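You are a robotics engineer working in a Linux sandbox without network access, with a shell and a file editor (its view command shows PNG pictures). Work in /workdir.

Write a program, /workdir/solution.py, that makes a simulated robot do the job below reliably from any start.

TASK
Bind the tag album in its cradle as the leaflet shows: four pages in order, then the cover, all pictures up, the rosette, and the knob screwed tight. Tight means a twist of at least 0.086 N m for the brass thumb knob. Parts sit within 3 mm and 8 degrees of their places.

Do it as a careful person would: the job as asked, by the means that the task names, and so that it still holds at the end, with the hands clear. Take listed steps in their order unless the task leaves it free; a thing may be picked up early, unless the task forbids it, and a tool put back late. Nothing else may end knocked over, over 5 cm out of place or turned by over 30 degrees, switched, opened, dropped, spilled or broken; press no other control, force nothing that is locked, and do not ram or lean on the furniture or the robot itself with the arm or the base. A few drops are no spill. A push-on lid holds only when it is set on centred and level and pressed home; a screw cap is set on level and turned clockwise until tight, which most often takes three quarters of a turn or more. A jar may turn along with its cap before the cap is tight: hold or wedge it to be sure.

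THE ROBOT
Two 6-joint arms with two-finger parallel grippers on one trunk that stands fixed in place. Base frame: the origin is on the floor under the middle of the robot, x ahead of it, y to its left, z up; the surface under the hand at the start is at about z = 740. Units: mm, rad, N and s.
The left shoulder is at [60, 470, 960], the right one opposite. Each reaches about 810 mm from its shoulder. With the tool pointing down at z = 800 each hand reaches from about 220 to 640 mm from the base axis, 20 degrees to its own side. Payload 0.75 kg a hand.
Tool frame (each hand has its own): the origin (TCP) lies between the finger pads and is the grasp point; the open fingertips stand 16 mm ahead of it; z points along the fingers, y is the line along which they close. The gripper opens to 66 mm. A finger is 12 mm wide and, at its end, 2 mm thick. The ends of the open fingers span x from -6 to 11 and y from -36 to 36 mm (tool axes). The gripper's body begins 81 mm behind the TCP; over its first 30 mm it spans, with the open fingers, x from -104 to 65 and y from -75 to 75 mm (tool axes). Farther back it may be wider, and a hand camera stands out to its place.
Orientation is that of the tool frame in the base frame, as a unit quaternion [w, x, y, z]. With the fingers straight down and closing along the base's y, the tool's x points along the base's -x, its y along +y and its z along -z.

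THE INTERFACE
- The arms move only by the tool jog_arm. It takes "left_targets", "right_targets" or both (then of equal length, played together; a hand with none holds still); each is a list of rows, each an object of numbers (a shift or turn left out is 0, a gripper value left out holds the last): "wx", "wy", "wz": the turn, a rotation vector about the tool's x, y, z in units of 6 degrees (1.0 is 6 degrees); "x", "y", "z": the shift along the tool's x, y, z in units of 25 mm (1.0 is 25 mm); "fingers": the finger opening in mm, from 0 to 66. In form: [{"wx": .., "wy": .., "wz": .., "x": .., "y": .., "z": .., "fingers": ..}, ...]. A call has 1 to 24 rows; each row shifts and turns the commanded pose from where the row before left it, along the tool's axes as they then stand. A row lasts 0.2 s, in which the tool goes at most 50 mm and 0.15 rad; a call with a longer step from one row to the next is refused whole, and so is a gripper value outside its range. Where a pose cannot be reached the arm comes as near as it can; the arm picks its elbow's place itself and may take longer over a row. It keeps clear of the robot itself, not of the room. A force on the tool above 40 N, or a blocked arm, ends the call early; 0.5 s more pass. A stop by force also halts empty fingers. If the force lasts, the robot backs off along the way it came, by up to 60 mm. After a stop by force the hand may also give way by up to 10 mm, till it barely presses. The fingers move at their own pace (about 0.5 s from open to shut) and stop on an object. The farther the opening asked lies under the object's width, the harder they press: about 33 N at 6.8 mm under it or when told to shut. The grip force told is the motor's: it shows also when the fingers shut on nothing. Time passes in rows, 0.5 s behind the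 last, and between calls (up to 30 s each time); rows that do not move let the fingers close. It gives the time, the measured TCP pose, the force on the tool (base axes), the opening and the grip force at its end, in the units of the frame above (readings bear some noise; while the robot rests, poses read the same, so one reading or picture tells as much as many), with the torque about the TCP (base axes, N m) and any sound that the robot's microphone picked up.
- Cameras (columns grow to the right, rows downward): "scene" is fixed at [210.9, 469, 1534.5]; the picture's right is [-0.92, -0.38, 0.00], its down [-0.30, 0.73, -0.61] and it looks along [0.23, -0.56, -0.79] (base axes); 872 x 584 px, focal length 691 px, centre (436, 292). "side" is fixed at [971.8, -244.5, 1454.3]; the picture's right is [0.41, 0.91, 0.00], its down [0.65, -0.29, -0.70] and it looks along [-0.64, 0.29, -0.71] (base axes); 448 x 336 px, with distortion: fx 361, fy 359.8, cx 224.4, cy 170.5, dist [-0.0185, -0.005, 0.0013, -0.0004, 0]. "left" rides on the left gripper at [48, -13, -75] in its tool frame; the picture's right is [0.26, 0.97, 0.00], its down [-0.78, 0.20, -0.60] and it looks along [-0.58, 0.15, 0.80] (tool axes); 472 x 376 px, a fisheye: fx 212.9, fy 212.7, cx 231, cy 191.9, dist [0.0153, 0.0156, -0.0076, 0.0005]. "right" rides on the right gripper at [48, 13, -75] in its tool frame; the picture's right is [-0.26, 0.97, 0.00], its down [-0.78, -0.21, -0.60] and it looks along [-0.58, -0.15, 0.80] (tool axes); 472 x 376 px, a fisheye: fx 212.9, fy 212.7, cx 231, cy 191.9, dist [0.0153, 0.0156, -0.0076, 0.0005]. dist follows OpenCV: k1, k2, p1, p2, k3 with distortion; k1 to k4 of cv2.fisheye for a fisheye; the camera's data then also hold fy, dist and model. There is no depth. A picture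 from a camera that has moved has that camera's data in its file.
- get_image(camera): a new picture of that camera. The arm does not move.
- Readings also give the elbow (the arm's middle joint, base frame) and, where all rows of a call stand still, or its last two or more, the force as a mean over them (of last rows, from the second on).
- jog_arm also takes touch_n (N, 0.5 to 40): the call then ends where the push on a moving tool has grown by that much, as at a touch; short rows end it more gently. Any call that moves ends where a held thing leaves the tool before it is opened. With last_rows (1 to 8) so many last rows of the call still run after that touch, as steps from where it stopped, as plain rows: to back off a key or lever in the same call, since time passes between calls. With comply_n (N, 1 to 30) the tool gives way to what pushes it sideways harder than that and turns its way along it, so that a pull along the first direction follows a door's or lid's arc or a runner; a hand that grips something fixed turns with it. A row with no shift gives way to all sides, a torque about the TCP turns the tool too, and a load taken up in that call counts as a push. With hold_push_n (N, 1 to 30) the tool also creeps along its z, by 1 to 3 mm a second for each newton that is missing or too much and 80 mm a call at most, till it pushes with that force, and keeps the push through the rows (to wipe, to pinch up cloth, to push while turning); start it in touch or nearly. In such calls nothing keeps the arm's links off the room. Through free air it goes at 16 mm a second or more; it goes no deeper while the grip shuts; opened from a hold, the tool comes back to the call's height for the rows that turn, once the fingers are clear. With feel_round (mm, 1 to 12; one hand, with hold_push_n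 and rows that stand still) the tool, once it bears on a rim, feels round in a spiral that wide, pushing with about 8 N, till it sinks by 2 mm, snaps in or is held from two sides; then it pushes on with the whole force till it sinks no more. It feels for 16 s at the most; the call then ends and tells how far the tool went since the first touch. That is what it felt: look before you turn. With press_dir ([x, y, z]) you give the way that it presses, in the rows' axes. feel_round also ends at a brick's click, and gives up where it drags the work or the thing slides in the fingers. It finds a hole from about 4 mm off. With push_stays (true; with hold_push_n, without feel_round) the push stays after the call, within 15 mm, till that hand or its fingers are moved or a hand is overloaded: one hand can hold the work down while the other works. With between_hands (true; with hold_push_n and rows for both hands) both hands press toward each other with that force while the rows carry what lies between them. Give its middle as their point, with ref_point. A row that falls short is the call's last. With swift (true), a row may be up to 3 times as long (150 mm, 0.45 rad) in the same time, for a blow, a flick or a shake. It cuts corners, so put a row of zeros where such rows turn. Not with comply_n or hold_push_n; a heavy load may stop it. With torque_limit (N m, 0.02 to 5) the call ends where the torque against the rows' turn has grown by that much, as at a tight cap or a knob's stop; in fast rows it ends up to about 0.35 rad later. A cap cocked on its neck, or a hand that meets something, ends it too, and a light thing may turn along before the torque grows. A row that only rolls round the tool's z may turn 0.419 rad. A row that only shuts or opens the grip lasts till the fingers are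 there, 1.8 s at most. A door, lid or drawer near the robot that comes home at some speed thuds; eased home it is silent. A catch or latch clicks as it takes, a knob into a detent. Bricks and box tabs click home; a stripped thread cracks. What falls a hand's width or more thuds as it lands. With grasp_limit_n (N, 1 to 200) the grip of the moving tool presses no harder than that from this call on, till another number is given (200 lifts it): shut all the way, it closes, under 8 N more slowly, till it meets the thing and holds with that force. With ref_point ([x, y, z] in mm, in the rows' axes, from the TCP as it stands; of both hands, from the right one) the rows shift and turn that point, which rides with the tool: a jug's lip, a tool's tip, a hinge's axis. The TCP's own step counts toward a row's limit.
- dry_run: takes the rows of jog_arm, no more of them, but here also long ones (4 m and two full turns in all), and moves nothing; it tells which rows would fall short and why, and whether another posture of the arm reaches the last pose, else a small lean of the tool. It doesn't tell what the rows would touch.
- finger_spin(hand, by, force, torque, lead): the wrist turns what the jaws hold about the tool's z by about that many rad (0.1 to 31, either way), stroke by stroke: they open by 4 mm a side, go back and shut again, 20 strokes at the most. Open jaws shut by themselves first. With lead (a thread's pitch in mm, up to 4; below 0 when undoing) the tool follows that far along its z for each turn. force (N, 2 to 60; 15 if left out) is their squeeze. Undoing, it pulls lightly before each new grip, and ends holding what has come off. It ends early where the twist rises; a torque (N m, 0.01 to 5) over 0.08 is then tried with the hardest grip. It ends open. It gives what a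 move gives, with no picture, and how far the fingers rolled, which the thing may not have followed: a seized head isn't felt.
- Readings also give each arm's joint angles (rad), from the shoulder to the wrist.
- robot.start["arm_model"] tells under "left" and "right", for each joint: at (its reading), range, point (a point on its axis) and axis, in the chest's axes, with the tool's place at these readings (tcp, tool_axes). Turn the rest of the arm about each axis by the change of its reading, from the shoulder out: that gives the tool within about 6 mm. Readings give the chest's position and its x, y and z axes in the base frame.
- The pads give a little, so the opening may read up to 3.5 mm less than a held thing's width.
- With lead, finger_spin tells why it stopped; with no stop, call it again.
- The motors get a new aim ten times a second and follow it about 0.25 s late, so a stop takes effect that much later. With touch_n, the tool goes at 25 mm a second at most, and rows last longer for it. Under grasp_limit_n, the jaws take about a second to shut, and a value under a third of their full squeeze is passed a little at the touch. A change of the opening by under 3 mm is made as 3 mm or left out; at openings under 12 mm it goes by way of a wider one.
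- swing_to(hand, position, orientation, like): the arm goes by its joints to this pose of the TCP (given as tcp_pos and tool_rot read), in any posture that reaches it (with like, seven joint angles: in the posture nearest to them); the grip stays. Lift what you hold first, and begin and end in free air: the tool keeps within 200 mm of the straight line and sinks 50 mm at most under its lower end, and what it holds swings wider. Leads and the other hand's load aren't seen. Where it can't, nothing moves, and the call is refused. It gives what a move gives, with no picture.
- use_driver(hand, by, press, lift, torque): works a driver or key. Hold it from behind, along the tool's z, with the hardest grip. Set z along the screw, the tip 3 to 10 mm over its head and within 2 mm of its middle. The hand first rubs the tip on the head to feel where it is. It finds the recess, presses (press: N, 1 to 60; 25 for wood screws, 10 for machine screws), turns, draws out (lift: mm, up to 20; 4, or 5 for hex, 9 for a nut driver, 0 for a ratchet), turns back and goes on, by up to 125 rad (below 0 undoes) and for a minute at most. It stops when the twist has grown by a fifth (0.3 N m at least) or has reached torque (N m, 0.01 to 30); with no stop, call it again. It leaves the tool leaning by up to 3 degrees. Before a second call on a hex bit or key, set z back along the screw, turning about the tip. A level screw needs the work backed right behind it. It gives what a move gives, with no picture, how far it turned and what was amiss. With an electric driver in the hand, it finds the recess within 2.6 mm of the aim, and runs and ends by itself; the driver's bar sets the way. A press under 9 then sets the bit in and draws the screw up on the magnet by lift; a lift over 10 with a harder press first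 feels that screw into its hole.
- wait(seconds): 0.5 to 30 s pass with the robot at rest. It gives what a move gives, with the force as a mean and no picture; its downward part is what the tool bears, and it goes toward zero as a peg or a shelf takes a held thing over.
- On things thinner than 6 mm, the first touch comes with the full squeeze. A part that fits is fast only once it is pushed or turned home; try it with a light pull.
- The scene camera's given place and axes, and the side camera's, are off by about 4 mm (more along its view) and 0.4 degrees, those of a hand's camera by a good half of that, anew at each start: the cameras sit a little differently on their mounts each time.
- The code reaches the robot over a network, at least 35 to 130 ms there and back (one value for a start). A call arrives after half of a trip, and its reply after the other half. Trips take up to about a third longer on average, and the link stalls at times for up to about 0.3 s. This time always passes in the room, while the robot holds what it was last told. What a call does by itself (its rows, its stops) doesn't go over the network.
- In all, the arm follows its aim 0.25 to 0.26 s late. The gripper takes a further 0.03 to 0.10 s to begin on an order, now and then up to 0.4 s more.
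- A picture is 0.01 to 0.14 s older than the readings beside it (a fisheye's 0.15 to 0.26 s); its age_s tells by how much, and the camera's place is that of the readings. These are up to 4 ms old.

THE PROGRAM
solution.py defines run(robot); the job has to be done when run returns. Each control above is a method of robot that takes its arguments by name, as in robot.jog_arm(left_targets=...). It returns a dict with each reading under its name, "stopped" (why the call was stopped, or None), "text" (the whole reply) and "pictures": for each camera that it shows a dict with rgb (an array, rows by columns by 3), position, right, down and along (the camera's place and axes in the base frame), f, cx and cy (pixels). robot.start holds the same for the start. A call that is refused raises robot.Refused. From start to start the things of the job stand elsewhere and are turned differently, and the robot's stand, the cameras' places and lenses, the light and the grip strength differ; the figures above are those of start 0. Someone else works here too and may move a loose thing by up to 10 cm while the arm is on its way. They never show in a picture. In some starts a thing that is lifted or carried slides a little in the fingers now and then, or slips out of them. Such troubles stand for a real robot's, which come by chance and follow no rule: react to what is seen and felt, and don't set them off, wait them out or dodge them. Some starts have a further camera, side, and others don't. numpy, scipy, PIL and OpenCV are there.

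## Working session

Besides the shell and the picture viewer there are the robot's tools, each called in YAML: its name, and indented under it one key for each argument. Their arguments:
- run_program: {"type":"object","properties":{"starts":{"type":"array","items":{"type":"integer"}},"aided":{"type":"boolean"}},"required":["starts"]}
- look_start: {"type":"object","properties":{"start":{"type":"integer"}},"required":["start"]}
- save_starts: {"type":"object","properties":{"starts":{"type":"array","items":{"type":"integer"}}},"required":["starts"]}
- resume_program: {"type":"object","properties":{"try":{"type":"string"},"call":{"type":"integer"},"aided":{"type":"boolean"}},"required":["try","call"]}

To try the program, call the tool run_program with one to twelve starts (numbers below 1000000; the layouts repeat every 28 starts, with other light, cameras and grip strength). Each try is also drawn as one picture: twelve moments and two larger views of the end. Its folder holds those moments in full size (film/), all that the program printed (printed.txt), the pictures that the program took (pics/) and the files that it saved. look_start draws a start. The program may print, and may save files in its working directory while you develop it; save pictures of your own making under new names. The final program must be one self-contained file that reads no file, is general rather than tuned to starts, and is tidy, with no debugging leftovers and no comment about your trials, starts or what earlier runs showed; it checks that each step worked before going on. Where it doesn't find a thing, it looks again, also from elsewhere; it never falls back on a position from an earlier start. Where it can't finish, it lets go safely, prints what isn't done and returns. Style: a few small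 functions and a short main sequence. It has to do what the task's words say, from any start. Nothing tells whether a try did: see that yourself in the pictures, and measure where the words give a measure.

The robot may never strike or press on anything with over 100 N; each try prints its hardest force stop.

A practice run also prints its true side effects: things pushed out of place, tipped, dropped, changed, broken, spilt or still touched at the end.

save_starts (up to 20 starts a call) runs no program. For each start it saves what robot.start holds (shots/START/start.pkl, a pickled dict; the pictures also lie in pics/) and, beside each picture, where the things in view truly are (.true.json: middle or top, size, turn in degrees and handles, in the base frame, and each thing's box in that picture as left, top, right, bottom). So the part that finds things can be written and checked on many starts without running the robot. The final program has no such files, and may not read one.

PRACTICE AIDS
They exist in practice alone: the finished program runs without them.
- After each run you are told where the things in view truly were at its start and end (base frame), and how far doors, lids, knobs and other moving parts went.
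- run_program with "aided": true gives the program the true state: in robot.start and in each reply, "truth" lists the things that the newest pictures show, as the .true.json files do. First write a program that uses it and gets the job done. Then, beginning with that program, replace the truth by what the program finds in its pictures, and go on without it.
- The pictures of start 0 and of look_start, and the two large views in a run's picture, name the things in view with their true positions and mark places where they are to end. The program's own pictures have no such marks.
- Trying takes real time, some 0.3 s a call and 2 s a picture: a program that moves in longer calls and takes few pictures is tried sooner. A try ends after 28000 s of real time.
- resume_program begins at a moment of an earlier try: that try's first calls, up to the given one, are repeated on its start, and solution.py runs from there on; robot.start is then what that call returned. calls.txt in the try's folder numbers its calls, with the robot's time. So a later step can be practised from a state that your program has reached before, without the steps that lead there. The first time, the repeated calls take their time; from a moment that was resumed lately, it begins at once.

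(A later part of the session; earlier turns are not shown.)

```bash
cd /workdir; cat p1.py; cat build.py
```

```text
"""Binds the tag album in its cradle: four pages, the cover, the rosette, and the knob screwed tight."""
from contextlib import suppress
from dataclasses import dataclass, replace

import cv2
import numpy as np
from numpy.linalg import inv, norm
from scipy.optimize import least_squares
from scipy.spatial.transform import Rotation


class Trouble(Exception):
    """A step did not work out."""


class Absent(Trouble):
    """A part is not where it should be."""


class Lost(Trouble):
    """The board is not where it was."""


# ---------------------------------------------------------------- geometry (mm, rad; poses are 4 x 4)

def rot(vector):
    return cv2.Rodrigues(np.asarray(vector, float))[0]


def rotvec(matrix):
    return Rotation.from_matrix(matrix).as_rotvec()


def frame(shift=(0, 0, 0), turn=(0, 0, 0)):
    """A pose from a shift and a rotation vector or matrix."""
    pose = np.eye(4)
    pose[:3, :3] = rot(turn) if np.ndim(turn) == 1 else Rotation.from_matrix(turn).as_matrix()
    pose[:3, 3] = shift
    return pose


def spin(angle):
    return frame(turn=(0, 0, angle))


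def raised(pose, height):
    return frame((0, 0, height)) @ pose


def apply(pose, points):
    return np.asarray(points, float) @ pose[:3, :3].T + pose[:3, 3]


def gap(start, end):
    """Shift and turn from one pose to another, in the outer frame."""
    return np.r_[end[:3, 3] - start[:3, 3], rotvec(end[:3, :3] @ start[:3, :3].T)]


def line(start, end, step, turn=0.11):
    """Poses along the straight way from start to end."""
    move = gap(start, end)
    count = int(max(norm(move[:3]) / step, norm(move[3:]) / turn)) + 1
    return [frame(start[:3, 3] + move[:3] * k, rot(move[3:] * k) @ start[:3, :3])
            for k in np.arange(1, count + 1) / count]


def hand_at(point, heading, tilt=0, at=(0, 0, 0)):
    """Fingers down, the camera's side towards heading and lifted by tilt (degrees), tool point at on point."""
    turn = rot((0, 0, np.radians(heading))) @ rot((np.pi, 0, 0)) @ rot((0, np.radians(tilt), 0))
    return frame(point, turn) @ frame(-np.asarray(at, float))


def contour(corners, step=3.0):
    """An outline: points along a polyline, and the way it runs at each."""
    points, ways = [], []
    for a, b in zip(np.array(corners[:-1], float), np.array(corners[1:], float)):
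        count = max(2, int(norm(b - a) / step))
        points += [a + (b - a) * (k + 0.5) / count for k in range(count)]
        ways += [(b - a) / norm(b - a)] * count
    return np.array(points), np.array(ways)


def arc(radius, centre=(0, 0, 0), degrees=range(0, 360, 12)):
    angles = np.radians(degrees)
    outward = np.c_[np.cos(angles), np.sin(angles), 0 * angles]
    return centre + radius * outward, np.cross((0, 0, 1), outward)


# ---------------------------------------------------------------- the kit
# A part's frame lies in the middle of its top face, y towards a tag's hole. The board's frame lies
# on the mat under the middle of the cradle, y towards the post. Loose parts wait on risers around it.

MAT_Z = 748.0
HOLE, PIN = np.array([(0, 44, 0), (-31.5, -40, 0)])
RISER_TOP, BACK_TOP, THREAD_TOP, POST_TOP = 12.0, 15.0, 35.0, 41.0
TAG = np.array([(27, -57.5), (27, 45.5), (15, 57.5), (-15, 57.5), (-27, 45.5), (-27, -57.5)])
TAG_RIM = contour([(*corner, 0) for corner in [*TAG, TAG[0]]])
TAG_OUTLINES = [TAG_RIM, arc(8.25, HOLE)]
PETALS = tuple(map(np.vstack, zip(*(arc(3.7, apply(spin(np.radians(a)), (8.9, 0, 0)), range(a - 54, a + 55, 18))
                                    for a in range(0, 360, 45)))))

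# Colours as warmth, purpleness and lightness, each relative to the mat's.
MAT, PURPLE, ROSE, LABEL = (0, 0, 0), (0.08, 0.1, -0.05), (0.5, 0.17, 0.4), (0.25, 0, 0.6)
EYELET = (0.58, 0, 0.1)


@dataclass(eq=False)
class Part:
    """A tag or a disc: its colours, its size, its outlines, and the ways to seek their edges (see find_edges)."""
    name: str
    colour: tuple
    middle: tuple
    width: float
    thickness: float
    outlines: list
    by_hue: tuple = (False,)

    @property
    def is_tag(self):
        return self.outlines[0] is TAG_RIM

    @property
    def mouth(self):
        """The lower end of the part's hole."""
        return HOLE * self.is_tag - (0, 0, self.thickness)


def page(name, colour, middle=None):
    return Part(name, colour, middle or colour, 54, 2.5, TAG_OUTLINES)


BACK = Part("back cover", PURPLE, PURPLE, 54, 3, [TAG_RIM], (True,))
COVER = Part("front cover", PURPLE, ROSE, 54, 2.8, TAG_OUTLINES, (True,))
ROSETTE = Part("rosette", (0.19, 0.01, 0.35), MAT, 25, 2, [PETALS, arc(2.65, degrees=range(0, 360, 30))])
KNOB = Part("knob", (0.85, -0.21, 0.2), MAT, 18.2, 11, [arc(9.1), arc(2.65, degrees=range(0, 360, 24))],
            (False, True))
PARTS = [page("pink page", (0.33, 0.16, 0.36)), page("green page", (0.14, -0.05, 0.58)),
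         page("blue page", (-0.09, 0.01, 0.49)), page("yellow page", (0.62, -0.13, 0.43), LABEL),
         COVER, ROSETTE, KNOB]


# ---------------------------------------------------------------- pictures

def best_of(scored):
    return max(scored, key=lambda each: each[0])


def camera_pose(picture):
    return frame(picture["position"], np.array([picture["right"], picture["down"], picture["along"]]).T)


def sample(image, pixels):
    return cv2.remap(image, np.float32(pixels), None, cv2.INTER_LINEAR)


class View:
    """A picture and the pose of its camera in the base frame."""

    def __init__(self, picture, pose=None, hidden=()):
        self.lens, self.rgb = picture, picture["rgb"].astype(np.float32)
        self.pose = camera_pose(picture) if pose is None else pose
        self.smooth = cv2.GaussianBlur(self.rgb, (0, 0), 0.6)
        self.clear = np.pad(np.ones(np.subtract(self.rgb.shape[:2], 8), np.float32), 4)
        self.hide(hidden)
        self.mat = np.zeros(3)
        tones, clear = self.tones(frame((0, 0, MAT_Z)), (280, 620, -400, 340), 4, 0.5)
        bluish = (clear > 0.9) & (tones[..., 0] < 0.04) & (abs(tones[..., 1] + 0.03) < 0.07) & (tones[..., 2] > 4.1)
        self.mat = np.median(tones[bluish], 0) if bluish.any() else np.array([-0.14, -0.03, 4.85])

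    def hide(self, polygons):
        for points in polygons:
            corners = [np.int32(self.pixels(np.eye(4), points))]
            cv2.fillPoly(self.clear, corners, 0)
            cv2.polylines(self.clear, corners, True, 0, 7)

    def pixels(self, pose, points):
        """Where points, given in the frame pose, lie in the picture."""
        x, y, z = np.moveaxis(apply(inv(self.pose) @ pose, points), -1, 0)
        lens, k = self.lens, self.lens.get("dist")
        if lens.get("model") == "fisheye":
            radius = np.hypot(x, y) + 1e-9
            angle = np.arctan2(radius, z)
            scale = angle * np.polyval([*k[::-1], 1], angle ** 2) / radius
            u, v = x * scale, y * scale
        else:
            u, v = x / z, y / z
            if k is not None:
                square = np.minimum(u * u + v * v, 1.5)
                scale = np.polyval([k[4], k[1], k[0], 1], square) + 2 * k[2] * v + 2 * k[3] * u
                u, v = u * scale + k[3] * square, v * scale + k[2] * square
        return np.stack([lens["f"] * u + lens["cx"], lens.get("fy", lens["f"]) * v + lens["cy"]], -1)

    def flatten(self, images, pose, box, size):
        """Images as seen square onto the xy plane of pose, over box (x0, x1, y0, y1), size mm a pixel."""
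        x, y = np.meshgrid(np.arange(*box[:2], size), np.arange(*box[2:], size))
        grid = self.pixels(pose, np.stack([x, y, 0 * x], -1))
        return [sample(image, grid) for image in images]

    def tones(self, pose, box, size, blur):
        """Flattened maps of warmth, purpleness and lightness, and of what is in clear view."""
        rgb, clear = self.flatten([self.smooth, self.clear], pose, box, size)
        red, green, blue = cv2.split(np.log(cv2.GaussianBlur(rgb, (0, 0), blur) + 12))
        return np.dstack([red - blue, (red + blue) / 2 - green, (red + green + blue) / 3]) - self.mat, clear

    def shows(self, pose, points):
        return sample(self.clear, self.pixels(pose, points)[None])[0] > 0.9

    def eye(self, pose):
        return apply(inv(pose), self.pose[:3, 3])


def likeness(tones, colour):
    """From 0 to 1: how much more the tones look like this colour than like the mat, a cover or anything else."""
    def odds(mean):
        spread = 0.22 * np.abs(mean) * (1, 1, 0) + (0.045, 0.025, 0.32)
        return np.exp(-0.5 * (((tones - mean) / spread) ** 2).sum(-1))

    return odds(colour) / (0.03 + sum(map(odds, {colour, MAT, PURPLE})))


def template(part, angle, size):
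    """Weights for where a part's own colour, that of its middle (or surroundings) and its eyelet should show."""
    half = (70 if part.is_tag else 22) // size
    v, u = np.mgrid[-half:half + 1, -half:half + 1] * size
    x, y = u * np.cos(angle) + v * np.sin(angle), v * np.cos(angle) - u * np.sin(angle)
    if part.is_tag:
        out = np.max([abs(x) - 27, abs(y) - 57.5, (abs(x) + y - 72.5) / 2 ** 0.5], 0)
        eyelet, middle = np.hypot(x, y - HOLE[1]), np.hypot(x, y + 10) < 10
        inner = (out < 0) & (eyelet > 9) & ((part.middle == part.colour) | (abs(x) > 17) | (abs(y + 10) > 36))
        masks = inner, (out > 0) & (out < 7), middle, (eyelet > 3.5) & (eyelet < 7.5)
    else:
        out = np.hypot(x, y) - part.width / 2
        ring = (out > 1) & (out < 8)
        masks = (out < -1) & (np.hypot(x, y) > 3.5), ring, ring, 0 * ring
    inner, ring, middle, eyelet = (mask / max(mask.sum(), 1) for mask in masks)
    return np.float32(np.dstack([(0.65 if part.is_tag else 0.75) * (inner - ring), 0.25 * middle, 0.1 * eyelet]))


def spot(view, part, guess, reach, turn=180):
    """Seeks a part by colour and shape in the plane of guess, within reach (x, y) and turn degrees of it.

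    Gives a score up to 1 and the rough pose.
    """
    size, margin = (2, 70) if part.is_tag else (1, 22)
    (dx, dy), turn = np.broadcast_to(reach, 2), turn * part.is_tag
    box = -dx - margin, dx + margin + 1, -dy - margin, dy + margin + 1
    tones, clear = view.tones(guess, box, size, 0.8)
    glare, = view.flatten([np.float32(view.smooth.max(2) > 247)], guess, box, size)
    doubt = np.maximum(0.3 * (1 - clear), 0.45 * glare)
    colours = part.colour, part.middle, EYELET if len(part.outlines) > 1 else part.colour
    maps = np.float32(np.dstack([np.maximum(likeness(tones, colour) * clear, doubt) for colour in colours]))
    found = []
    for angle in np.radians(np.arange(-turn, turn + 1, 3 if turn < 45 else 6)):
        _, score, _, (i, j) = cv2.minMaxLoc(cv2.matchTemplate(maps, template(part, angle, size), cv2.TM_CCORR))
        found.append((score, i * size - dx, j * size - dy, angle))
    score, x, y, angle = max(found)
    return score, guess @ frame((x, y, 0), (0, 0, angle))


def find_edges(view, pose, outline, reach, by_hue=True):
    """Points of an outline, the pixels where its edge is seen near them, and the edge's normals there.

    With by_hue the edge is sought in the blend of colours that best tells inside from outside all along
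    the outline, else in the plain contrast at each point.
    """
    points, ways = outline
    at = view.pixels(pose, points)
    along = view.pixels(pose, points + 0.1 * ways) - at
    along /= norm(along, axis=1, keepdims=True)
    across = along[:, ::-1] * (-1, 1)
    steps = np.arange(-reach - 1.5, reach + 1.6, 0.5)
    probes = at[:, None] + steps[:, None] * across[:, None]
    colours = np.mean([sample(view.smooth, probes + k * along[:, None]) for k in (-1, 0, 1)], 0) + 30
    inside, outside = colours[:, 0], colours[:, -1]
    near, far = np.log(inside), np.log(outside)
    if by_hue:
        contrast = np.median(near, 0) - far
        blend = contrast @ inv(np.cov(near.T) + np.cov(far.T) + 0.002 * np.eye(3))
    else:
        contrast, blend = near - far, near - far
    blend /= np.maximum((blend * contrast).sum(1), 0.12 * norm(blend, axis=1))[:, None] + 1e-9
    profile = np.einsum("psc,pc->ps", colours, 2 * blend / (inside + outside))
    fall, steps = profile[:, :-4] - profile[:, 4:], steps[2:-2]
    peaks = (fall[:, 1:-1] >= fall[:, :-2]) & (fall[:, 1:-1] >= fall[:, 2:]) & (fall[:, 1:-1] > 0.25)
    best = np.argmax(peaks * (fall * np.exp(-0.5 * (steps / reach) ** 2))[:, 1:-1], 1) + 1
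    a, b, c = (fall[np.arange(len(best)), best + k] for k in (-1, 0, 1))
    offset = steps[best] + 0.25 * (a - c) / np.minimum(a - 2 * b + c, -1e-9)
    seen = at + offset[:, None] * across
    good = peaks.any(1) & view.shows(pose, points) & (sample(view.clear, seen[None])[0] > 0.9)
    return points[good], seen[good], across[good]


def solve_pose(view, pose, points, seen, normals, prior, spread, slack):
    """The pose near prior that puts points on the pixels seen, as measured along normals; and the misses."""
    def misses(trial):
        return ((view.pixels(trial, points) - seen) * normals).sum(1)

    sigma = np.repeat(spread, 6 // len(spread)).astype(float)
    for _ in range(3):
        miss, off = misses(pose), inv(prior) @ pose
        slope = np.stack([(misses(pose @ frame(d[:3], d[3:])) - miss) / 1e-4 for d in np.eye(6) * 1e-4], 1)
        weighted = slope.T / (1 + (miss / slack) ** 2) ** 2
        step = np.linalg.solve(weighted @ slope + np.diag(sigma ** -2),
                               -weighted @ miss - np.r_[off[:3, 3], rotvec(off[:3, :3])] / sigma ** 2)
        pose = pose @ frame(step[:3], step[3:])
    return pose, misses(pose)


def fit_outlines(view, prior, outlines, spread, reach, by_hue=False):
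    """Fits a thing's outlines to the picture. Gives the share of them that lies on an edge, and its pose."""
    pose = prior
    for width in (*np.geomspace(reach, 3.5, 3), 3, 3, 2, 2):
        edges = zip(*(find_edges(view, pose, outline, width, by_hue or width > 3) for outline in outlines))
        pose, miss = solve_pose(view, pose, *map(np.vstack, edges), prior, spread, max(0.6, width - 2))
    shown = view.shows(pose, np.vstack([points for points, _ in outlines]))
    return (abs(miss) < 0.8).sum() / max(shown.sum(), len(shown) / 2), pose


def fit_part(view, part, prior, tilt=0.1, reach=6):
    spread = (10, tilt) if part.is_tag else (5, 5, 2, 0.01, 0.01, 0.001 if part is KNOB else 0.2)
    return best_of(fit_outlines(view, prior, part.outlines, spread, reach, way) for way in part.by_hue)


def refit(view, part, best, roughs):
    """Improves on a poor fit by starting anew from other rough poses."""
    for rough in roughs if best[0] < 0.9 else ():
        _, pose = fit_part(view, part, rough, 0.01, 8)
        best = best_of([best, fit_part(view, part, pose, 0.1, 4)])
        if best[0] > 0.95:
            break
    return best


def fit_tag(view, tag, guess, reach, turn):
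    """Fits a tag, which may also lie higher, lower or aslant."""
    moves = np.diag([0, 0, 13, 0.25, 0.3, 0])[2:5]
    leans = [frame(side * move[:3], side * move[3:]) for move in moves for side in (1, -1)]
    flips = (0, np.pi) if turn > 90 else (0,)
    shifts = [frame((0, y, 0), (0, 0, flip)) for y in (0, -12, 12, -24, 24) for flip in flips]
    spotted = (spot(view, tag, guess @ lean, reach, turn)[1] for lean in [frame(), *leans])
    best = refit(view, tag, fit_part(view, tag, guess), (rough @ shift for rough in spotted for shift in shifts))
    for _ in range(2):
        best = refit(view, tag, best, [best[1] @ change for change in shifts + leans])
    return best


def fit_disc(view, disc, guess, reach):
    """Fits the rosette or the knob. It is taken to lie in the guessed plane, unless its size clearly says otherwise."""
    turns = [spin(angle) for angle in ((0, -0.26, 0.26) if disc is ROSETTE else (0,))]
    best = refit(view, disc, fit_part(view, disc, guess), [guess @ turn for turn in turns])
    spotted = (spot(view, disc, guess @ frame((0, 0, z)), reach)[1] for z in (0, -10, 12, 24) if abs(z) <= reach)
    share, pose = refit(view, disc, best, (rough @ turn for rough in spotted for turn in turns))
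    eye, place = view.eye(guess), apply(inv(guess), pose[:3, 3])
    if abs(place[2]) < 8:
        pose[:3, 3] = apply(guess, eye + (place - eye) * eye[2] / (eye[2] - place[2]))
    return share, pose


def measure(view, part, guess, reach=15, turn=18, least=None):
    """The exact pose of a part that is expected near guess. At least that share of its outlines has to show."""
    share, pose = fit_tag(view, part, guess, reach, turn) if part.is_tag else fit_disc(view, part, guess, reach)
    log(f'    measure {part.name} v{getattr(view, "n", 0)} first 0 best {share:.2f}', six(pose, guess)); mark(view, pose, part)  #D
    if share < (least or (0.55 if part.is_tag else 0.35)):
        raise Absent(f"the {part.name} is not where it was expected")
    return pose


def recognise(view, tag, pose):
    """Gives pose back if what lies there has this tag's colours, and not rather those of another that can show."""
    tags = [part for part in PARTS[max(0, PARTS.index(tag) - 1):] if part.is_tag]
    scores = {other: spot(view, other, pose, 2, 0)[0] for other in tags}
    log('    recognise', tag.name, np.array(list(scores.values())) * 10)  #D
    if scores[tag] < max(0.25, max(scores.values()) - 0.02):
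        raise Absent(f"that is not the {tag.name}")
    return pose


def crossing(sightings):
    """The point nearest to lines of sight, each given by an eye and a point."""
    ways = [(point - eye) / norm(point - eye) for eye, point in sightings]
    across = [np.eye(3) - np.outer(way, way) for way in ways]
    return np.linalg.solve(sum(across), sum(a @ eye for a, (eye, _) in zip(across, sightings)))


def finger_outlines(opening, length):
    """The fingers' edges in the tool frame, as the hand's camera sees them, from their tips back by length."""
    outlines = []
    for side in (1, -1):
        front, back = np.array([(8.1, side * opening / 2, 16), (-1.3, side * opening / 2, 16)])
        corners = [front + length * np.array([0.21, side * 0.46, -1]), front,
                   back, back + length * np.array([-0.33, side * 0.1, -1])]
        outlines.append(contour(corners[::side], 1.2))
    return outlines


class Grain:
    """A map of the mat's grain, by which a hand's camera finds the board even where a part hides the post."""
    BOX, SIZE, TILE = (-180, 120, -220, 220), 0.6, 36

    def __init__(self, view, board):
        tones, clear = view.tones(board, self.BOX, self.SIZE, 1.5)
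        grey, = view.flatten([view.rgb.mean(2)], board, self.BOX, self.SIZE)
        mat = (clear > 0.9) & (abs(tones - (0, 0, -0.45)) < (0.13, 0.04, 0.8)).all(-1)
        self.mat = cv2.erode(np.float32(mat), np.ones((9, 9)))
        fine, broad = (cv2.GaussianBlur(grey * self.mat, (0, 0), blur)
                       / (cv2.GaussianBlur(self.mat, (0, 0), blur) + 1e-6) for blur in (1, 3.5))
        self.image = np.clip((fine - broad) / (broad + 10), -0.1, 0.1) * self.mat

    def match(self, other, reach):
        """Points of another map, and the points of this one that show the same grain."""
        size, rows = self.TILE, []
        shared = cv2.blur(self.mat * other.mat, (size, size))[size // 2:, size // 2:]
        for y in range(reach, self.image.shape[0] - size - reach, 24):
            for x in range(reach, self.image.shape[1] - size - reach, 24):
                if shared[y, x] < 0.7:
                    continue
                scores = cv2.matchTemplate(self.image[y - reach:y + size + reach, x - reach:x + size + reach],
                                           other.image[y:y + size, x:x + size], cv2.TM_CCOEFF_NORMED)
                _, score, _, (i, j) = cv2.minMaxLoc(scores)
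                if score > 0.45 and 0 < min(i, j) and max(i, j) < 2 * reach:
                    a, b, c = np.array([scores[j, i - 1:i + 2], scores[j - 1:j + 2, i]]).T
                    shift = np.array([i, j]) - reach + 0.5 * (a - c) / np.minimum(a - 2 * b + c, -1e-9)
                    rows.append([(x, y), shift + (x, y)])
        if len(rows) < 10:
            raise Lost("the mat's grain is not in view")
        places = (np.array(rows) + (size - 1) / 2) * self.SIZE + self.BOX[::2]
        return np.pad(places, ((0, 0), (0, 0), (0, 1))).swapaxes(0, 1)

    def locate(self, view, guess):
        """The board's pose as view shows it. What is new in the view is added to the map."""
        board = guess
        for reach, slacks in ((28, (20, 8, 3, 1)), (4, (1, 0.5))):
            theirs, points = self.match(Grain(view, board), reach)
            pairs = np.tile(points, (2, 1)), np.tile(view.pixels(board, theirs), (2, 1))
            normals = np.repeat(np.eye(2), len(points), 0)
            for slack in slacks:
                board, miss = solve_pose(view, board, *pairs, normals, guess, (20, 0.2), slack)
        log(f'    grain v{getattr(view, "n", 0)} tiles {len(points)} miss {np.median(abs(miss)):.2f}', six(board, guess))  #D
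        if np.median(abs(miss)) > 0.5:
            raise Lost("the mat's grain does not match")
        other = Grain(view, board)
        self.image, self.mat = np.where(self.mat > 0, self.image, other.image), np.maximum(self.mat, other.mat)
        return board


def level_board(view, board, other_view, other_board, top):
    """Refines the board's pose in view: its tilt by the grain's parallax, the rest by the rim of the top tag."""
    for _ in range(2):
        other_board = Grain(view, board).locate(other_view, other_board)
        theirs, points = Grain(view, board).match(Grain(other_view, other_board), 4)
        seen = other_view.pixels(other_board, theirs)
        rim, rim_seen, normals = find_edges(view, board, (TAG_RIM[0] + (0, 0, top), TAG_RIM[1]), 3)

        def misses(x):
            change = frame(x[:3], x[3:6] / 100)
            eye, rays = view.eye(board @ change), apply(inv(change), points)
            ground = eye + (rays - eye) * (eye[2] / (eye[2] - rays[:, 2:]))
            parallax = other_view.pixels(other_board @ frame(x[6:9], x[9:] / 100), ground) - seen
            return np.r_[3 * parallax.ravel(), ((view.pixels(board @ change, rim) - rim_seen) * normals).sum(1)]

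        x = least_squares(misses, np.zeros(12), loss="cauchy", f_scale=0.5).x
        board, other_board = board @ frame(x[:3], x[3:6] / 100), other_board @ frame(x[6:9], x[9:] / 100)
    return board
import sys,re
s=open('p1.py').read()+open('p2.py').read()
if sys.argv[1:2]==['final']:
    s=''.join(l for l in s.splitlines(True) if not l.rstrip().endswith('#D'))
    open('solution.py','w').write(s)
else:
    s=s.replace("import cv2\n","import sys; sys.path.insert(0,'/workdir')\nfrom dbg import log,six,mark,tru,checkpoint,instrument,Counting,restore\nimport cv2\n",1)
    open('sol.py','w').write(s)
    s+="\ninstrument(globals())\n"
    if len(sys.argv)>1: s+=open(sys.argv[1]).read()
    s+="\n_run=run\ndef run(robot): _run(Counting(robot))\n"
    open('solution.py','w').write(s)
```

```bash
cd /workdir; ls runs/030_start41 runs/030_start41/pics | head -30; grep -n -E "TROUBLE|=====|on post|crossing|grip |mouth" runs/030_start41/printed.txt | tail -n +30 | head -60; echo; grep -n -E "TROUBLE|=====|on post|stroke" runs/030_start45/printed.txt | cut -c1-200 | tail -45
```

```text
runs/030_start41:
calls.txt
cp_blue.pkl
cp_front.pkl
cp_green.pkl
cp_knob.pkl
cp_rosette.pkl
cp_yellow.pkl
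film
film.png
log.txt
m002.jpg
m003.jpg
m008.jpg
m009.jpg
m010.jpg
m011.jpg
m013.jpg
m014.jpg
m015.jpg
m016.jpg
m017.jpg
m018.jpg
m019.jpg
m021.jpg
m022.jpg
m023.jpg
m024.jpg
m025.jpg
m026.jpg
```

```bash
cd /workdir; grep -n -E "TROUBLE|=====|on post|crossing|grip |mouth|find knob" runs/030_start41/log.txt | awk '/===== knob/{f=1} f' | cut -c1-170 | head -40; echo; grep -n -E "TROUBLE|=====|on post|stroke|grip |crossing" runs/030_start45/log.txt | awk '/===== knob/{f=1} f' | cut -c1-170 | head -70; tail -5 runs/030_start41/calls.txt | cut -c1-200; tail -2 runs/030_start42/calls.txt | cut -c1-200
```

```text
345:===== knob 556.90
349:  find knob 0.44 [ 97. 209.  12.  -0.   0.  -0.]
352:  find knob 0.80 [  4. 109.  12.  -0.   0.  -0.]
359:    crossing [-18.   94.   12.2]
366:    grip 17.60 15.80 [-0.1  0.7  0.2] depth -3.54
370:TROUBLE stopped in row 5 (left hand): the held thing left the tool; the commanded pose is now the measured one
379:  find knob 0.73 [ 26. 100.  12.  -0.   0.  -0.]
383:TROUBLE the knob is not where it was expected
390:  find knob 0.75 [-9. 91. 12. -0.  0. -0.]
395:TROUBLE the knob is not where it was expected
404:  find knob 0.76 [ 35. 105.  12.  -0.   0.  -0.]
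411:    crossing [ 4.6 84.6 10.8]
418:    grip 17.60 15.80 [ 0.2 -0.2  0.5] depth -2.33
424:    mouth [ 3.4  1.4 66. ] [ 0.5  0.1 -0.1]
429:    mouth [ 0.2 -0.9 46.1] [ 0.2 -0.3  0.1]
434:    mouth [ 0.2  0.8 34.2] [ 0.8 -0.1  0. ]
442:    crossing [-0.2 45.3 38.7]
443:  on post [-0.2  1.3 -2.1]
510:TROUBLE the knob turns without bearing
518:    crossing [ 0.8 44.2 41. ]
519:  on post [0.8 0.2 0.2]
558:TROUBLE the knob does not withstand the twist
566:    crossing [ 0.8 43.4 41.9]
567:  on post [ 0.8 -0.6  1.1]
625:TROUBLE the knob turns without bearing
633:    crossing [ 1.4 44.9 39.6]
634:  on post [ 1.4  0.9 -1.2]
683:TROUBLE the knob turns without bearing
691:    crossing [ 1.5 43.8 41.6]
692:  on post [ 1.5 -0.2  0.8]
742:TROUBLE the knob turns without bearing
750:    crossing [ 1.5 44.2 40.4]
751:  on post [ 1.5  0.2 -0.4]
838:TROUBLE the knob turns without bearing
846:    crossing [ 1.4 43.7 40.5]
847:  on post [ 1.4 -0.3 -0.3]
929:TROUBLE the knob turns without bearing
937:    crossing [ 1.5 43.  41.7]
938:  on post [ 1.5 -1.   0.9]
988:TROUBLE the knob turns without bearing

295:===== knob 456.30
306:    crossing [-56.4  19.   11.4]
313:    grip 0.00 13.20 [ 2.8 -2.3 13.3] depth -2.71
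314:TROUBLE the fingers missed the knob
333:    crossing [-56.4  19.   11.1]
340:    grip 0.00 16.60 [ 1.7 -2.4  9.6] depth -2.41
341:TROUBLE the fingers missed the knob
357:    crossing [-56.5  18.8  12. ]
364:    grip 17.70 17.00 [-2.   0.2  0.5] depth -4.39
388:    crossing [ 0.7 44.2 39.8]
389:  on post [ 0.7  0.2 -1. ]
397:  stroke 0.13 0.04 False turn 2.99 [-0.7  0.4  3. ] [ 1.3 -0.5 35.6] 17.90 21.00
399:  stroke 0.13 0.04 False turn 2.99 [ 0.2 -0.8  1.9] [ 1.4  0.1 34.4] 17.50 21.20
407:  stroke 0.13 0.04 False turn 2.99 [-0.4 -0.  -0.8] [ 1.1 -0.1 32. ] 17.70 20.90
410:  stroke 0.13 0.04 False turn 2.99 [0.3 0.  0.3] [ 0.9 -0.6 32.9] 17.90 21.00
412:  stroke 0.13 0.04 False turn 2.99 [-0.5 -0.4  0.1] [ 1.1  0.2 32.9] 17.90 21.00
414:  stroke 0.13 0.04 False turn 2.99 [ 0.1  0.1 -1.1] [ 0.9 -0.5 32. ] 17.50 21.20
416:  stroke 0.13 0.04 False turn 2.99 [-0.  -0.4 -0.5] [ 1.3 -0.2 32.5] 17.70 21.00
418:  stroke 0.13 0.04 False turn 2.99 [-0.3 -0.4  1.6] [ 1.3 -0.2 33.5] 17.90 20.80
420:  stroke 0.13 0.04 False turn 2.99 [ 0.1 -0.4  0.1] [ 1.   0.1 32.5] 17.50 21.00
422:  stroke 0.13 0.04 False turn 2.99 [ 0.  -0.5  2.7] [ 1.5 -0.  33.6] 17.20 21.10
424:  stroke 0.13 0.04 False turn 2.99 [-0.3 -0.3  0.2] [ 1.3 -0.4 32.9] 17.70 21.40
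426:  stroke 0.13 0.04 False turn 2.99 [-0.6 -0.1  0.1] [ 1.1 -0.4 32.8] 17.90 21.30
429:  stroke 0.13 0.04 True turn 1.35 [ 0.2  0.2 -0.3] [ 1.4  0.4 33.1] 17.50 21.90
436:  stroke 0.03 0.17 True turn 0.38 [ 0.7 -0.8 -1.6] [ 0.9 -0.4 31.2] 17.50 21.00
439:  stroke 0.03 0.17 True turn 0.39 [ 0.1 -0.1 -2. ] [ 1.1  0.5 31.5] 17.50 20.90
441:  stroke 0.03 0.17 True turn 0.39 [-0.4  0.1 -1.9] [ 1.3  0.5 32.3] 17.50 20.90
443:  stroke 0.03 0.11 True turn 0.40 [-0.9  0.1 -0.4] [ 1.2  0.2 33.3] 17.20 21.40
452:    crossing [ 0.8 44.5 33.7]
453:  on post [ 0.8  0.5 -7.1]
455:TROUBLE the knob is not down on the post
462:    crossing [ 0.7 44.6 39.2]
463:  on post [ 0.7  0.6 -1.6]
471:  stroke 0.13 0.04 True turn 0.05 [-0.5 -0.6 -0.9] [ 0.3 -0.  32.5] 17.90 20.80
473:  stroke 0.03 0.17 True turn 0.43 [ 0.2  0.5 -0.6] [ 0.9 -0.1 32.5] 17.50 21.00
475:  stroke 0.03 0.17 True turn 0.50 [-0.1  0.  -1.1] [-0.  -0.4 31.7] 17.50 20.70
477:  stroke 0.03 0.17 False turn 0.69 [-0.  -0.7 -1.5] [ 0.8 -0.4 31.4] 17.50 21.10
480:  stroke 0.03 0.11 False turn 0.69 [ 0.1 -0.3  0.3] [ 2.4  0.5 33.4] 17.50 20.90
482:TROUBLE the knob does not withstand the twist
490:    crossing [ 0.7 43.7 43.1]
491:  on post [ 0.7 -0.3  2.3]
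498:  stroke 0.13 0.04 True turn 0.11 [0.5 0.  0.1] [ 1.3  0.7 33. ] 17.50 21.60
500:  stroke 0.03 0.17 True turn 0.36 [-0.   1.  -0.1] [ 1.8  1.1 32.7] 17.50 21.00
503:  stroke 0.03 0.17 True turn 0.40 [ 0.4  0.2 -0.8] [ 0.7 -0.1 31.8] 17.50 21.00
505:  stroke 0.03 0.17 True turn 0.39 [-1.  0. -1.] [ 0.7  0.5 31. ] 17.50 21.10
507:  stroke 0.03 0.11 True turn 0.34 [ 0.3 -0.5 -0.1] [ 0.1 -0.6 31.9] 17.20 21.50
516:    crossing [-0.6 44.4 41.7]
517:  on post [-0.6  0.4  0.9]
525:===== return 1080.30
2160 4402.2 s jog_arm
2161 4402.4 s get_image
2162 4404.0 s jog_arm
2163 4405.7 s jog_arm
2164 4409.5 s jog_arm
678 947.9 s jog_arm
679 952.3 s jog_arm
```

```bash
cd /workdir; cat t30.py; sed -n 425,520p runs/030_start45/log.txt | cut -c1-260; for r in 021 023 026; do python3 t30.py $r; done
```

```text
import re,glob,sys
for f in sorted(glob.glob(f'runs/{sys.argv[1]}_*/log.txt')):
    L=open(f).read().split('\n'); o=[]; tot=0; last=None
    for i,l in enumerate(L):
        m=re.match(r'  stroke (\S+) (\S+) (\w+) turn (\S+)',l)
        t=re.search(r"'thumb kno', \[[^\]]*\], (\S+),",l)
        if t:
            y=float(t[1]); d=0 if last is None else (last-y+20)%360-20; last=y; tot+=d
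            if o and o[-1][-1] is None: o[-1][-1]=d
        if m: o.append([m[2],m[3][0],m[4],None])
    g=re.findall(r'\] (\S+) (\S+)\n        T \(.e washer',open(f).read())
    print(f[5:-8],len(o),'tot',tot,g[-1] if g else '',' '.join(f'{a}{b}{c}>{d}' for a,b,c,d in o if b=='T' or a!='0.04'))
        T ('e washer', [427.0, 55.0, 777.0], -92.0, 0) ('thumb kno', [427.0, 55.0, 784.0], -29.0, 0) ('back cove', [426.0, 11.0, 775.0], -91.0, 0)
  stroke 0.13 0.04 False turn 2.99 [-0.6 -0.1  0.1] [ 1.1 -0.4 32.8] 17.90 21.30
        T ('e washer', [427.0, 55.0, 777.0], -92.0, 0) ('thumb kno', [427.0, 55.0, 784.0], 161.0, 0) ('back cove', [426.0, 11.0, 774.0], -91.0, 0)
    centred 1 [ 0.1  0.1 -0.2]
  stroke 0.13 0.04 True turn 1.35 [ 0.2  0.2 -0.3] [ 1.4  0.4 33.1] 17.50 21.90
        T ('e washer', [426.0, 56.0, 777.0], -93.0, 0) ('thumb kno', [426.0, 56.0, 784.0], 90.0, 0) ('back cove', [426.0, 12.0, 775.0], -90.0, 0)
    move [-4.1  3.7 -8. ] miss [ -1.6   9.1 -45.7   1.9  33.   -2.7] way 1.00 droop [-21.9   6.9] fr [22.2  7.5]
    grain v79 tiles 151 miss 0.08 [-0.1 -0.  -0.2  0.1  0.1  0. ]
    move [-1.4  1.2  5.1] miss [ -1.1  19.1 -18.9   2.3   4.9  -1.9] way 1.00 droop [-12.3  -2.5] fr [27.   7.5]
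    sink | [ 0.  -0.  17.3] [ 0.6 -0.6 14.9] [ 0.  -0.  12.4] [-0.4  0.5  8.1] [-0.6  0.5  4.8] [ 0.8 -0.7  2.2] [ 2.  -2.   1.9] [ 0.4 -0.3 -1.6] lag 0.77
  arrived [ 0.7 -0.6 -1.6]
  stroke 0.03 0.17 True turn 0.38 [ 0.7 -0.8 -1.6] [ 0.9 -0.4 31.2] 17.50 21.00
        T ('e washer', [427.0, 55.0, 777.0], -95.0, 0) ('thumb kno', [427.0, 55.0, 783.0], 80.0, 0) ('back cove', [426.0, 11.0, 775.0], -91.0, 0)
    centred 1 [ 0.1 -0.3 -2.1]
  stroke 0.03 0.17 True turn 0.39 [ 0.1 -0.1 -2. ] [ 1.1  0.5 31.5] 17.50 20.90
        T ('e washer', [426.0, 56.0, 777.0], -95.0, 0) ('thumb kno', [427.0, 56.0, 784.0], 77.0, 0) ('back cove', [426.0, 12.0, 775.0], -91.0, 0)
  stroke 0.03 0.17 True turn 0.39 [-0.4  0.1 -1.9] [ 1.3  0.5 32.3] 17.50 20.90
        T ('e washer', [426.0, 56.0, 778.0], -95.0, 0) ('thumb kno', [427.0, 56.0, 784.0], 76.0, 0) ('back cove', [426.0, 12.0, 775.0], -91.0, 0)
  stroke 0.03 0.11 True turn 0.40 [-0.9  0.1 -0.4] [ 1.2  0.2 33.3] 17.20 21.40
        T ('e washer', [426.0, 56.0, 777.0], -96.0, 0) ('thumb kno', [427.0, 56.0, 784.0], 76.0, 0) ('back cove', [426.0, 12.0, 775.0], -91.0, 0)
    move [ 0.9 -1.9  8.6] miss [ -1.4  10.   10.6   0.7 -10.6   2.3] way -1.00 droop [-7.3  2.8] fr [24.5  4.9]
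    move [-0.6 -1.1  2.9] miss [-3.3  6.4 -1.8  3.1  2.4 -0.4] way -1.00 droop [-4.1  1.9] fr [22.9  4.4]
    grain v80 tiles 271 miss 0.06 [ 1.5  0.5  0.   0.1 -0.7  0.1]
    measure knob v80 first 0 best 0.89 [ 1.  -0.3 -0.   0.  -0.  -0. ]
    move [-3.8 -2.1  0.3] miss [ -8.3   7.2 -13.4  -3.1  14.6  -8.3] way -1.00 droop [-0.5 -4.8] fr [21.1  2.5]
    grain v81 tiles 234 miss 0.06 [-0.   0.2  0.1  0.1 -0.1  0.1]
    measure knob v81 first 0 best 0.58 [-1.9 -0.9 -0.   0.   0.  -0. ]
    crossing [ 0.8 44.5 33.7]
  on post [ 0.8  0.5 -7.1]
        T ('thumb kno', [427.0, 56.0, 783.0], 76.0, 0)
TROUBLE the knob is not down on the post
    move [-1.3  1.9 -4.3] miss [  0.3  -0.9 -11.6   1.5   4.4   7.9] way 1.00 droop [ -1.  -10.6] fr [20.9  5.4]
    grain v82 tiles 280 miss 0.06 [ 0.6 -0.2 -0.2 -0.2  0.1 -0.1]
    measure knob v82 first 0 best 0.80 [ 2.1 -0.7  0.   0.   0.  -0. ]
    move [2.4 1.6 0.8] miss [ 5.  -0.9  4.8  0.7 -4.8 -5.6] way -1.00 droop [-1.4 -8.2] fr [21.1  6.6]
    grain v83 tiles 265 miss 0.06 [-0.3  0.   0.1  0.1 -0.   0.1]
    measure knob v83 first 0 best 0.62 [-0.8  0.3  0.   0.  -0.   0. ]
    crossing [ 0.7 44.6 39.2]
  on post [ 0.7  0.6 -1.6]
        T ('thumb kno', [427.0, 56.0, 783.0], 76.0, 0)
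    move [ 0.1  0.2 -1.5] miss [ 0.8 -1.5 -2.2 -1.4  3.9  4.5] way 1.00 droop [-2.1 -9.3] fr [20.7  7.1]
    grain v84 tiles 153 miss 0.09 [-1.6 -0.5  0.1 -0.   0.6 -0.2]
    move [ 0.6 -1.  -0.4] miss [-1.1 -4.2  6.6  1.9 -1.  -2.3] way 1.00 droop [-4.2 -6. ] fr [19.7  5.5]
    sink [ 2.5 -3.3 14.5] | [-0.5 -1.   8.4] [-1.2  0.9  4.2] [ 0.4 -1.   3.6] [ 0.5 -0.9  1.1] [ 0.2  0.4 -1.6] lag 1.28
  arrived [ 1.1 -1.3  1.2]
    centred 5 [-0.2 -0.5 -1. ]
  stroke 0.13 0.04 True turn 0.05 [-0.5 -0.6 -0.9] [ 0.3 -0.  32.5] 17.90 20.80
        T ('e washer', [425.0, 55.0, 777.0], -94.0, 0) ('thumb kno', [426.0, 55.0, 784.0], 77.0, 0) ('back cove', [426.0, 11.0, 775.0], -90.0, 0)
  stroke 0.03 0.17 True turn 0.43 [ 0.2  0.5 -0.6] [ 0.9 -0.1 32.5] 17.50 21.00
        T ('e washer', [426.0, 56.0, 777.0], -96.0, 0) ('thumb kno', [427.0, 56.0, 783.0], 75.0, 0) ('back cove', [426.0, 12.0, 775.0], -91.0, 0)
  stroke 0.03 0.17 True turn 0.50 [-0.1  0.  -1.1] [-0.  -0.4 31.7] 17.50 20.70
        T ('e washer', [426.0, 56.0, 777.0], -96.0, 0) ('thumb kno', [427.0, 56.0, 784.0], 74.0, 0) ('back cove', [426.0, 12.0, 775.0], -91.0, 0)
  stroke 0.03 0.17 False turn 0.69 [-0.  -0.7 -1.5] [ 0.8 -0.4 31.4] 17.50 21.10
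        T ('e washer', [427.0, 55.0, 777.0], -96.0, 0) ('thumb kno', [427.0, 55.0, 783.0], 61.0, 0) ('back cove', [426.0, 11.0, 774.0], -91.0, 0)
    centred 0 [-0.  -0.   0.2]
  stroke 0.03 0.11 False turn 0.69 [ 0.1 -0.3  0.3] [ 2.4  0.5 33.4] 17.50 20.90
        T ('e washer', [427.0, 55.0, 777.0], -96.0, 0) ('thumb kno', [427.0, 55.0, 783.0], 24.0, 0) ('back cove', [426.0, 11.0, 774.0], -91.0, 0)
TROUBLE the knob does not withstand the twist
    move [-2.5  1.2 -0.9] miss [-1.7  1.4 -5.9 -0.5 -5.6 -2.9] way -1.00 droop [-3.5 -9. ] fr [19.3  7. ]
    move [ 0.6 -0.1  2.7] miss [ 0.7  3.3  3.3  0.5 -3.8  1.6] way -1.00 droop [-1.9 -7.3] fr [18.5  7.5]
    grain v85 tiles 253 miss 0.07 [ 1.2  0.6 -0.1  0.  -0.6  0.2]
    measure knob v85 first 0 best 0.60 [ 0.7 -0.4  0.   0.  -0.   0. ]
    move [ 1.3  0.5 -0.1] miss [  2.5   4.3 -10.3  -5.5  17.3  13.4] way -1.00 droop [  0.3 -12.5] fr [17.4  4.9]
    grain v86 tiles 222 miss 0.07 [-0.6 -0.1  0.2  0.1 -0.  -0. ]
    measure knob v86 first 0 best 0.78 [-0.1  0.1  0.  -0.   0.   0. ]
    crossing [ 0.7 43.7 43.1]
  on post [ 0.7 -0.3  2.3]
        T ('thumb kno', [427.0, 55.0, 783.0], 23.0, 0)
    move [ 1.8 -0.4  0.9] miss [  0.9  -6.7  16.    2.8 -11.   -8.2] way 1.00 droop [-3.1 -4.5] fr [15.7  2.5]
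    grain v87 tiles 154 miss 0.08 [-0.6 -0.7 -0.1 -0.1  0.7 -0.2]
    move [ 1.1 -2.3  3.7] miss [-2.1  0.8 11.4  2.  -5.  -3.8] way 1.00 droop [-2.7  1.2] fr [15.9  5.3]
    sink | [ 0.1 -1.3 14.4] [-1.1  0.3  9.8] [-0.5  1.1  6.6] [-0.3  1.   4.4] [ 1.6 -0.3  1.4] [ 0.4 -0.4  0.2] lag 0.99
  arrived [ 0.5 -0.3  0. ]
  stroke 0.13 0.04 True turn 0.11 [0.5 0.  0.1] [ 1.3  0.7 33. ] 17.50 21.60
        T ('e washer', [426.0, 55.0, 777.0], -95.0, 0) ('thumb kno', [427.0, 55.0, 783.0], 17.0, 0) ('back cove', [427.0, 11.0, 774.0], -90.0, 0)
  stroke 0.03 0.17 True turn 0.36 [-0.   1.  -0.1] [ 1.8  1.1 32.7] 17.50 21.00
        T ('e washer', [427.0, 56.0, 777.0], -96.0, 0) ('thumb kno', [427.0, 56.0, 783.0], 6.0, 0) ('back cove', [426.0, 12.0, 774.0], -91.0, 0)
    centred 5 [ 0.4  0.4 -0.9]
  stroke 0.03 0.17 True turn 0.40 [ 0.4  0.2 -0.8] [ 0.7 -0.1 31.8] 17.50 21.00
        T ('e washer', [427.0, 55.0, 777.0], -96.0, 0) ('thumb kno', [427.0, 55.0, 783.0], 5.0, 0) ('back cove', [426.0, 11.0, 774.0], -91.0, 0)
  stroke 0.03 0.17 True turn 0.39 [-1.  0. -1.] [ 0.7  0.5 31. ] 17.50 21.10
        T ('e washer', [427.0, 56.0, 777.0], -96.0, 0) ('thumb kno', [427.0, 56.0, 783.0], 5.0, 0) ('back cove', [426.0, 12.0, 774.0], -91.0, 0)
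  stroke 0.03 0.11 True turn 0.34 [ 0.3 -0.5 -0.1] [ 0.1 -0.6 31.9] 17.20 21.50
        T ('e washer', [427.0, 55.0, 777.0], -96.0, 0) ('thumb kno', [427.0, 55.0, 783.0], 4.0, 0) ('back cove', [426.0, 11.0, 774.0], -91.0, 0)
    move [-2.7  2.7 -5.5] miss [  0.4   0.8 -20.6  -2.    9.6   0.7] way -1.00 droop [-2.3 -9.1] fr [15.7  7.5]
    move [-0.3 -0.4 -0.5] miss [-0.3 -1.6  0.9 -2.1 -0.4  0.8] way -1.00 droop [-3.1 -8.7] fr [16.1  7.5]
    grain v88 tiles 251 miss 0.06 [ 1.2  0.5 -0.2  0.  -0.7  0.2]
    measure knob v88 first 0 best 0.60 [-0.6  0.4  0.  -0.  -0.   0. ]
    move [-1.1 -1.2  2.5] miss [-3.6  6.1 -2.3  1.5  1.4  2.2] way -1.00 droop [-0.  -9.8] fr [14.6  6.9]
    grain v89 tiles 221 miss 0.06 [-0.2  0.   0.4  0.  -0.1 -0. ]
    measure knob v89 first 0 best 0.87 [-0.  -0.1  0.   0.   0.   0. ]
    crossing [-0.6 44.4 41.7]
  on post [-0.6  0.4  0.9]
        T ('thumb kno', [426.0, 56.0, 783.0], 5.0, 0)
    move [-2.   1.8  5.5] miss [ -0.2  18.2 -14.8   0.2  -2.4   0.6] way 1.00 droop [  9.  -17.2] fr [19.2  7.5]
    grain v90 tiles 270 miss 0.06 [ 1.1  0.1 -0.5  0.   0.1  0. ]
021_start1 0 tot 0  
021_start14 17 tot 2175.0 ('16.90', '32.90') 0.04T1.81>106.0 0.16F0.18>10.0 0.10T0.06>3.0 0.16F0.18>7.0 0.10T0.15>0.0
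021_start17 0 tot 0  
021_start2 19 tot 2104.0 ('17.30', '33.10') 0.04T0.85>50.0 0.16F0.18>9.0 0.10F0.18>1.0 0.16F0.18>0.0 0.10T0.16>0.0 0.16F0.18>1.0 0.10T0.17>0.0
021_start4 23 tot 2188.0 ('17.20', '27.60') 0.04T1.98>110.0 0.16F0.18>7.0 0.10F0.18>10.0 0.16F0.18>5.0 0.10F0.18>1.0 0.16F0.18>1.0 0.10F0.18>0.0 0.16F0.18>1.0 0.10T0.17>0.0 0.16F0.18>1.0 0.10T0.17>0.0
021_start7 22 tot 2189.0 ('17.30', '31.10') 0.04T2.10>117.0 0.16F0.18>5.0 0.10T0.04>2.0 0.16F0.18>8.0 0.10T0.04>2.0 0.04T0.02>4.0 0.16T0.05>1.0 0.10T0.02>0.0 0.16T0.07>2.0 0.10T0.04>0.0
023_start1 27 tot 2180.0 ('17.70', '28.90') 0.04T2.18>128.0 0.17F0.30>1.0 0.17F0.30>0.0 0.17F0.30>0.0 0.11F0.30>1.0 0.04T0.33>2.0 0.17F0.30>1.0 0.17F0.30>1.0 0.17F0.30>0.0 0.11F0.30>1.0 0.04T0.02>-1.0 0.17F0.30>1.0 0.17F0.30>2.0 0.17F0.30>1.0 0.11T-0.01>0.0
023_start10 17 tot 2117.0 ('17.00', '28.60') 0.04T1.04>55.0 0.17F0.30>15.0 0.17T0.21>4.0 0.17T0.24>2.0 0.11T0.20>0.0
023_start12 17 tot 2183.0 ('17.80', '33.20') 0.04T2.23>127.0 0.17F0.30>13.0 0.17F0.30>1.0 0.17F0.30>0.0 0.11T0.01>0.0
023_start13 0 tot 0  
023_start16 17 tot 2186.0 ('17.10', '32.50') 0.04T1.74>99.0 0.17F0.30>13.0 0.17F0.30>13.0 0.17F0.30>17.0 0.11T0.17>0.0
023_start17 0 tot 0  
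023_start19 27 tot 2178.0 ('17.80', '20.90') 0.04T2.18>129.0 0.17F0.30>1.0 0.17F0.30>1.0 0.17F0.30>1.0 0.11F0.30>0.0 0.04T0.02>-4.0 0.17F0.30>2.0 0.17F0.30>1.0 0.17F0.30>1.0 0.11F0.30>0.0 0.04T0.36>3.0 0.17F0.30>1.0 0.17F0.30>2.0 0.17F0.30>3.0 0.11T0.01>0.0
023_start3 32 tot 2175.0 ('17.90', '30.50') 0.04T2.07>110.0 0.17F0.30>4.0 0.17F0.30>1.0 0.17F0.30>0.0 0.11F0.30>1.0 0.04T0.02>-5.0 0.17F0.30>3.0 0.17F0.30>1.0 0.17F0.30>1.0 0.11F0.30>0.0 0.04T0.01>-4.0 0.17F0.30>2.0 0.17F0.30>1.0 0.17F0.30>1.0 0.11F0.30>0.0 0.04T0.30>1.0 0.17F0.30>1.0 0.17F0.30>1.0 0.17F0.30>1.0 0.11T0.01>0.0
023_start5 17 tot 2187.0 ('17.30', '33.00') 0.04T2.11>120.0 0.17F0.30>13.0 0.17F0.30>1.0 0.17F0.30>0.0 0.11T0.24>0.0
023_start6 27 tot 2191.0 ('17.30', '27.30') 0.04T1.58>89.0 0.17F0.30>16.0 0.17F0.30>1.0 0.17F0.30>0.0 0.11F0.30>1.0 0.04T0.24>-2.0 0.17F0.30>2.0 0.17F0.30>1.0 0.17F0.30>0.0 0.11F0.30>1.0 0.04T0.40>5.0 0.17F0.30>5.0 0.17F0.30>6.0 0.17T0.05>1.0 0.11T0.08>1.0
023_start8 17 tot 2182.0 ('17.20', '32.70') 0.04T1.70>97.0 0.17F0.30>17.0 0.17T0.09>5.0 0.17F0.30>16.0 0.11T0.23>0.0
023_start9 0 tot 0  
026_start1 17 tot 2189.0 ('17.40', '29.30') 0.04T2.29>134.0 0.17T0.65>15.0 0.17F0.69>3.0 0.17T0.09>1.0 0.11T0.06>-1.0
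026_start10 17 tot 2194.0 ('17.20', '28.60') 0.04T2.01>109.0 0.17F0.69>25.0 0.17T0.06>2.0 0.17T0.29>10.0 0.11T0.26>1.0
026_start13 17 tot 2191.0 ('17.40', '24.00') 0.04T2.20>131.0 0.17T0.60>10.0 0.17F0.69>3.0 0.17F0.69>1.0 0.11T0.59>1.0
026_start17 17 tot 2113.0 ('17.20', '33.00') 0.04T0.66>38.0 0.17T0.65>21.0 0.17T0.08>3.0 0.17T0.09>0.0 0.11T0.08>1.0
026_start19 17 tot 2181.0 ('17.50', '21.00') 0.04T2.22>113.0 0.17F0.69>17.0 0.17T0.16>6.0 0.17T0.18>1.0 0.11T0.13>-1.0
026_start3 17 tot 2192.0 ('17.00', '30.20') 0.04T2.14>125.0 0.17T0.64>25.0 0.17F0.69>6.0 0.17T0.10>-1.0 0.11T0.06>1.0
026_start30 22 tot 2192.0 ('17.60', '22.70') 0.04T1.88>105.0 0.17T0.61>32.0 0.17T0.60>1.0 0.17T0.06>0.0 0.11F0.69>2.0 0.04T0.02>2.0 0.17T0.07>0.0 0.17T0.12>1.0 0.17T0.10>0.0 0.11T0.10>0.0
026_start32 17 tot 2182.0 ('17.20', '24.70') 0.04T2.20>119.0 0.17F0.69>18.0 0.17T0.06>2.0 0.17T0.09>0.0 0.11T0.05>0.0
026_start33 17 tot 2192.0 ('17.20', '26.80') 0.04T1.78>105.0 0.17F0.69>16.0 0.17T0.36>14.0 0.17T0.37>1.0 0.11T0.32>0.0
026_start34 17 tot 2190.0 ('17.30', '26.10') 0.04T1.92>116.0 0.17T0.57>30.0 0.17T0.66>4.0 0.17T0.07>2.0 0.11T0.03>0.0
026_start35 17 tot 2189.0 ('17.30', '27.00') 0.04T2.05>116.0 0.17T0.56>19.0 0.17F0.69>8.0 0.17T0.08>0.0 0.11T0.04>0.0
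026_start9 17 tot 2192.0 ('17.20', '25.40') 0.04T1.89>103.0 0.17F0.69>31.0 0.17T0.29>12.0 0.17T0.27>0.0 0.11T0.26>1.0
```

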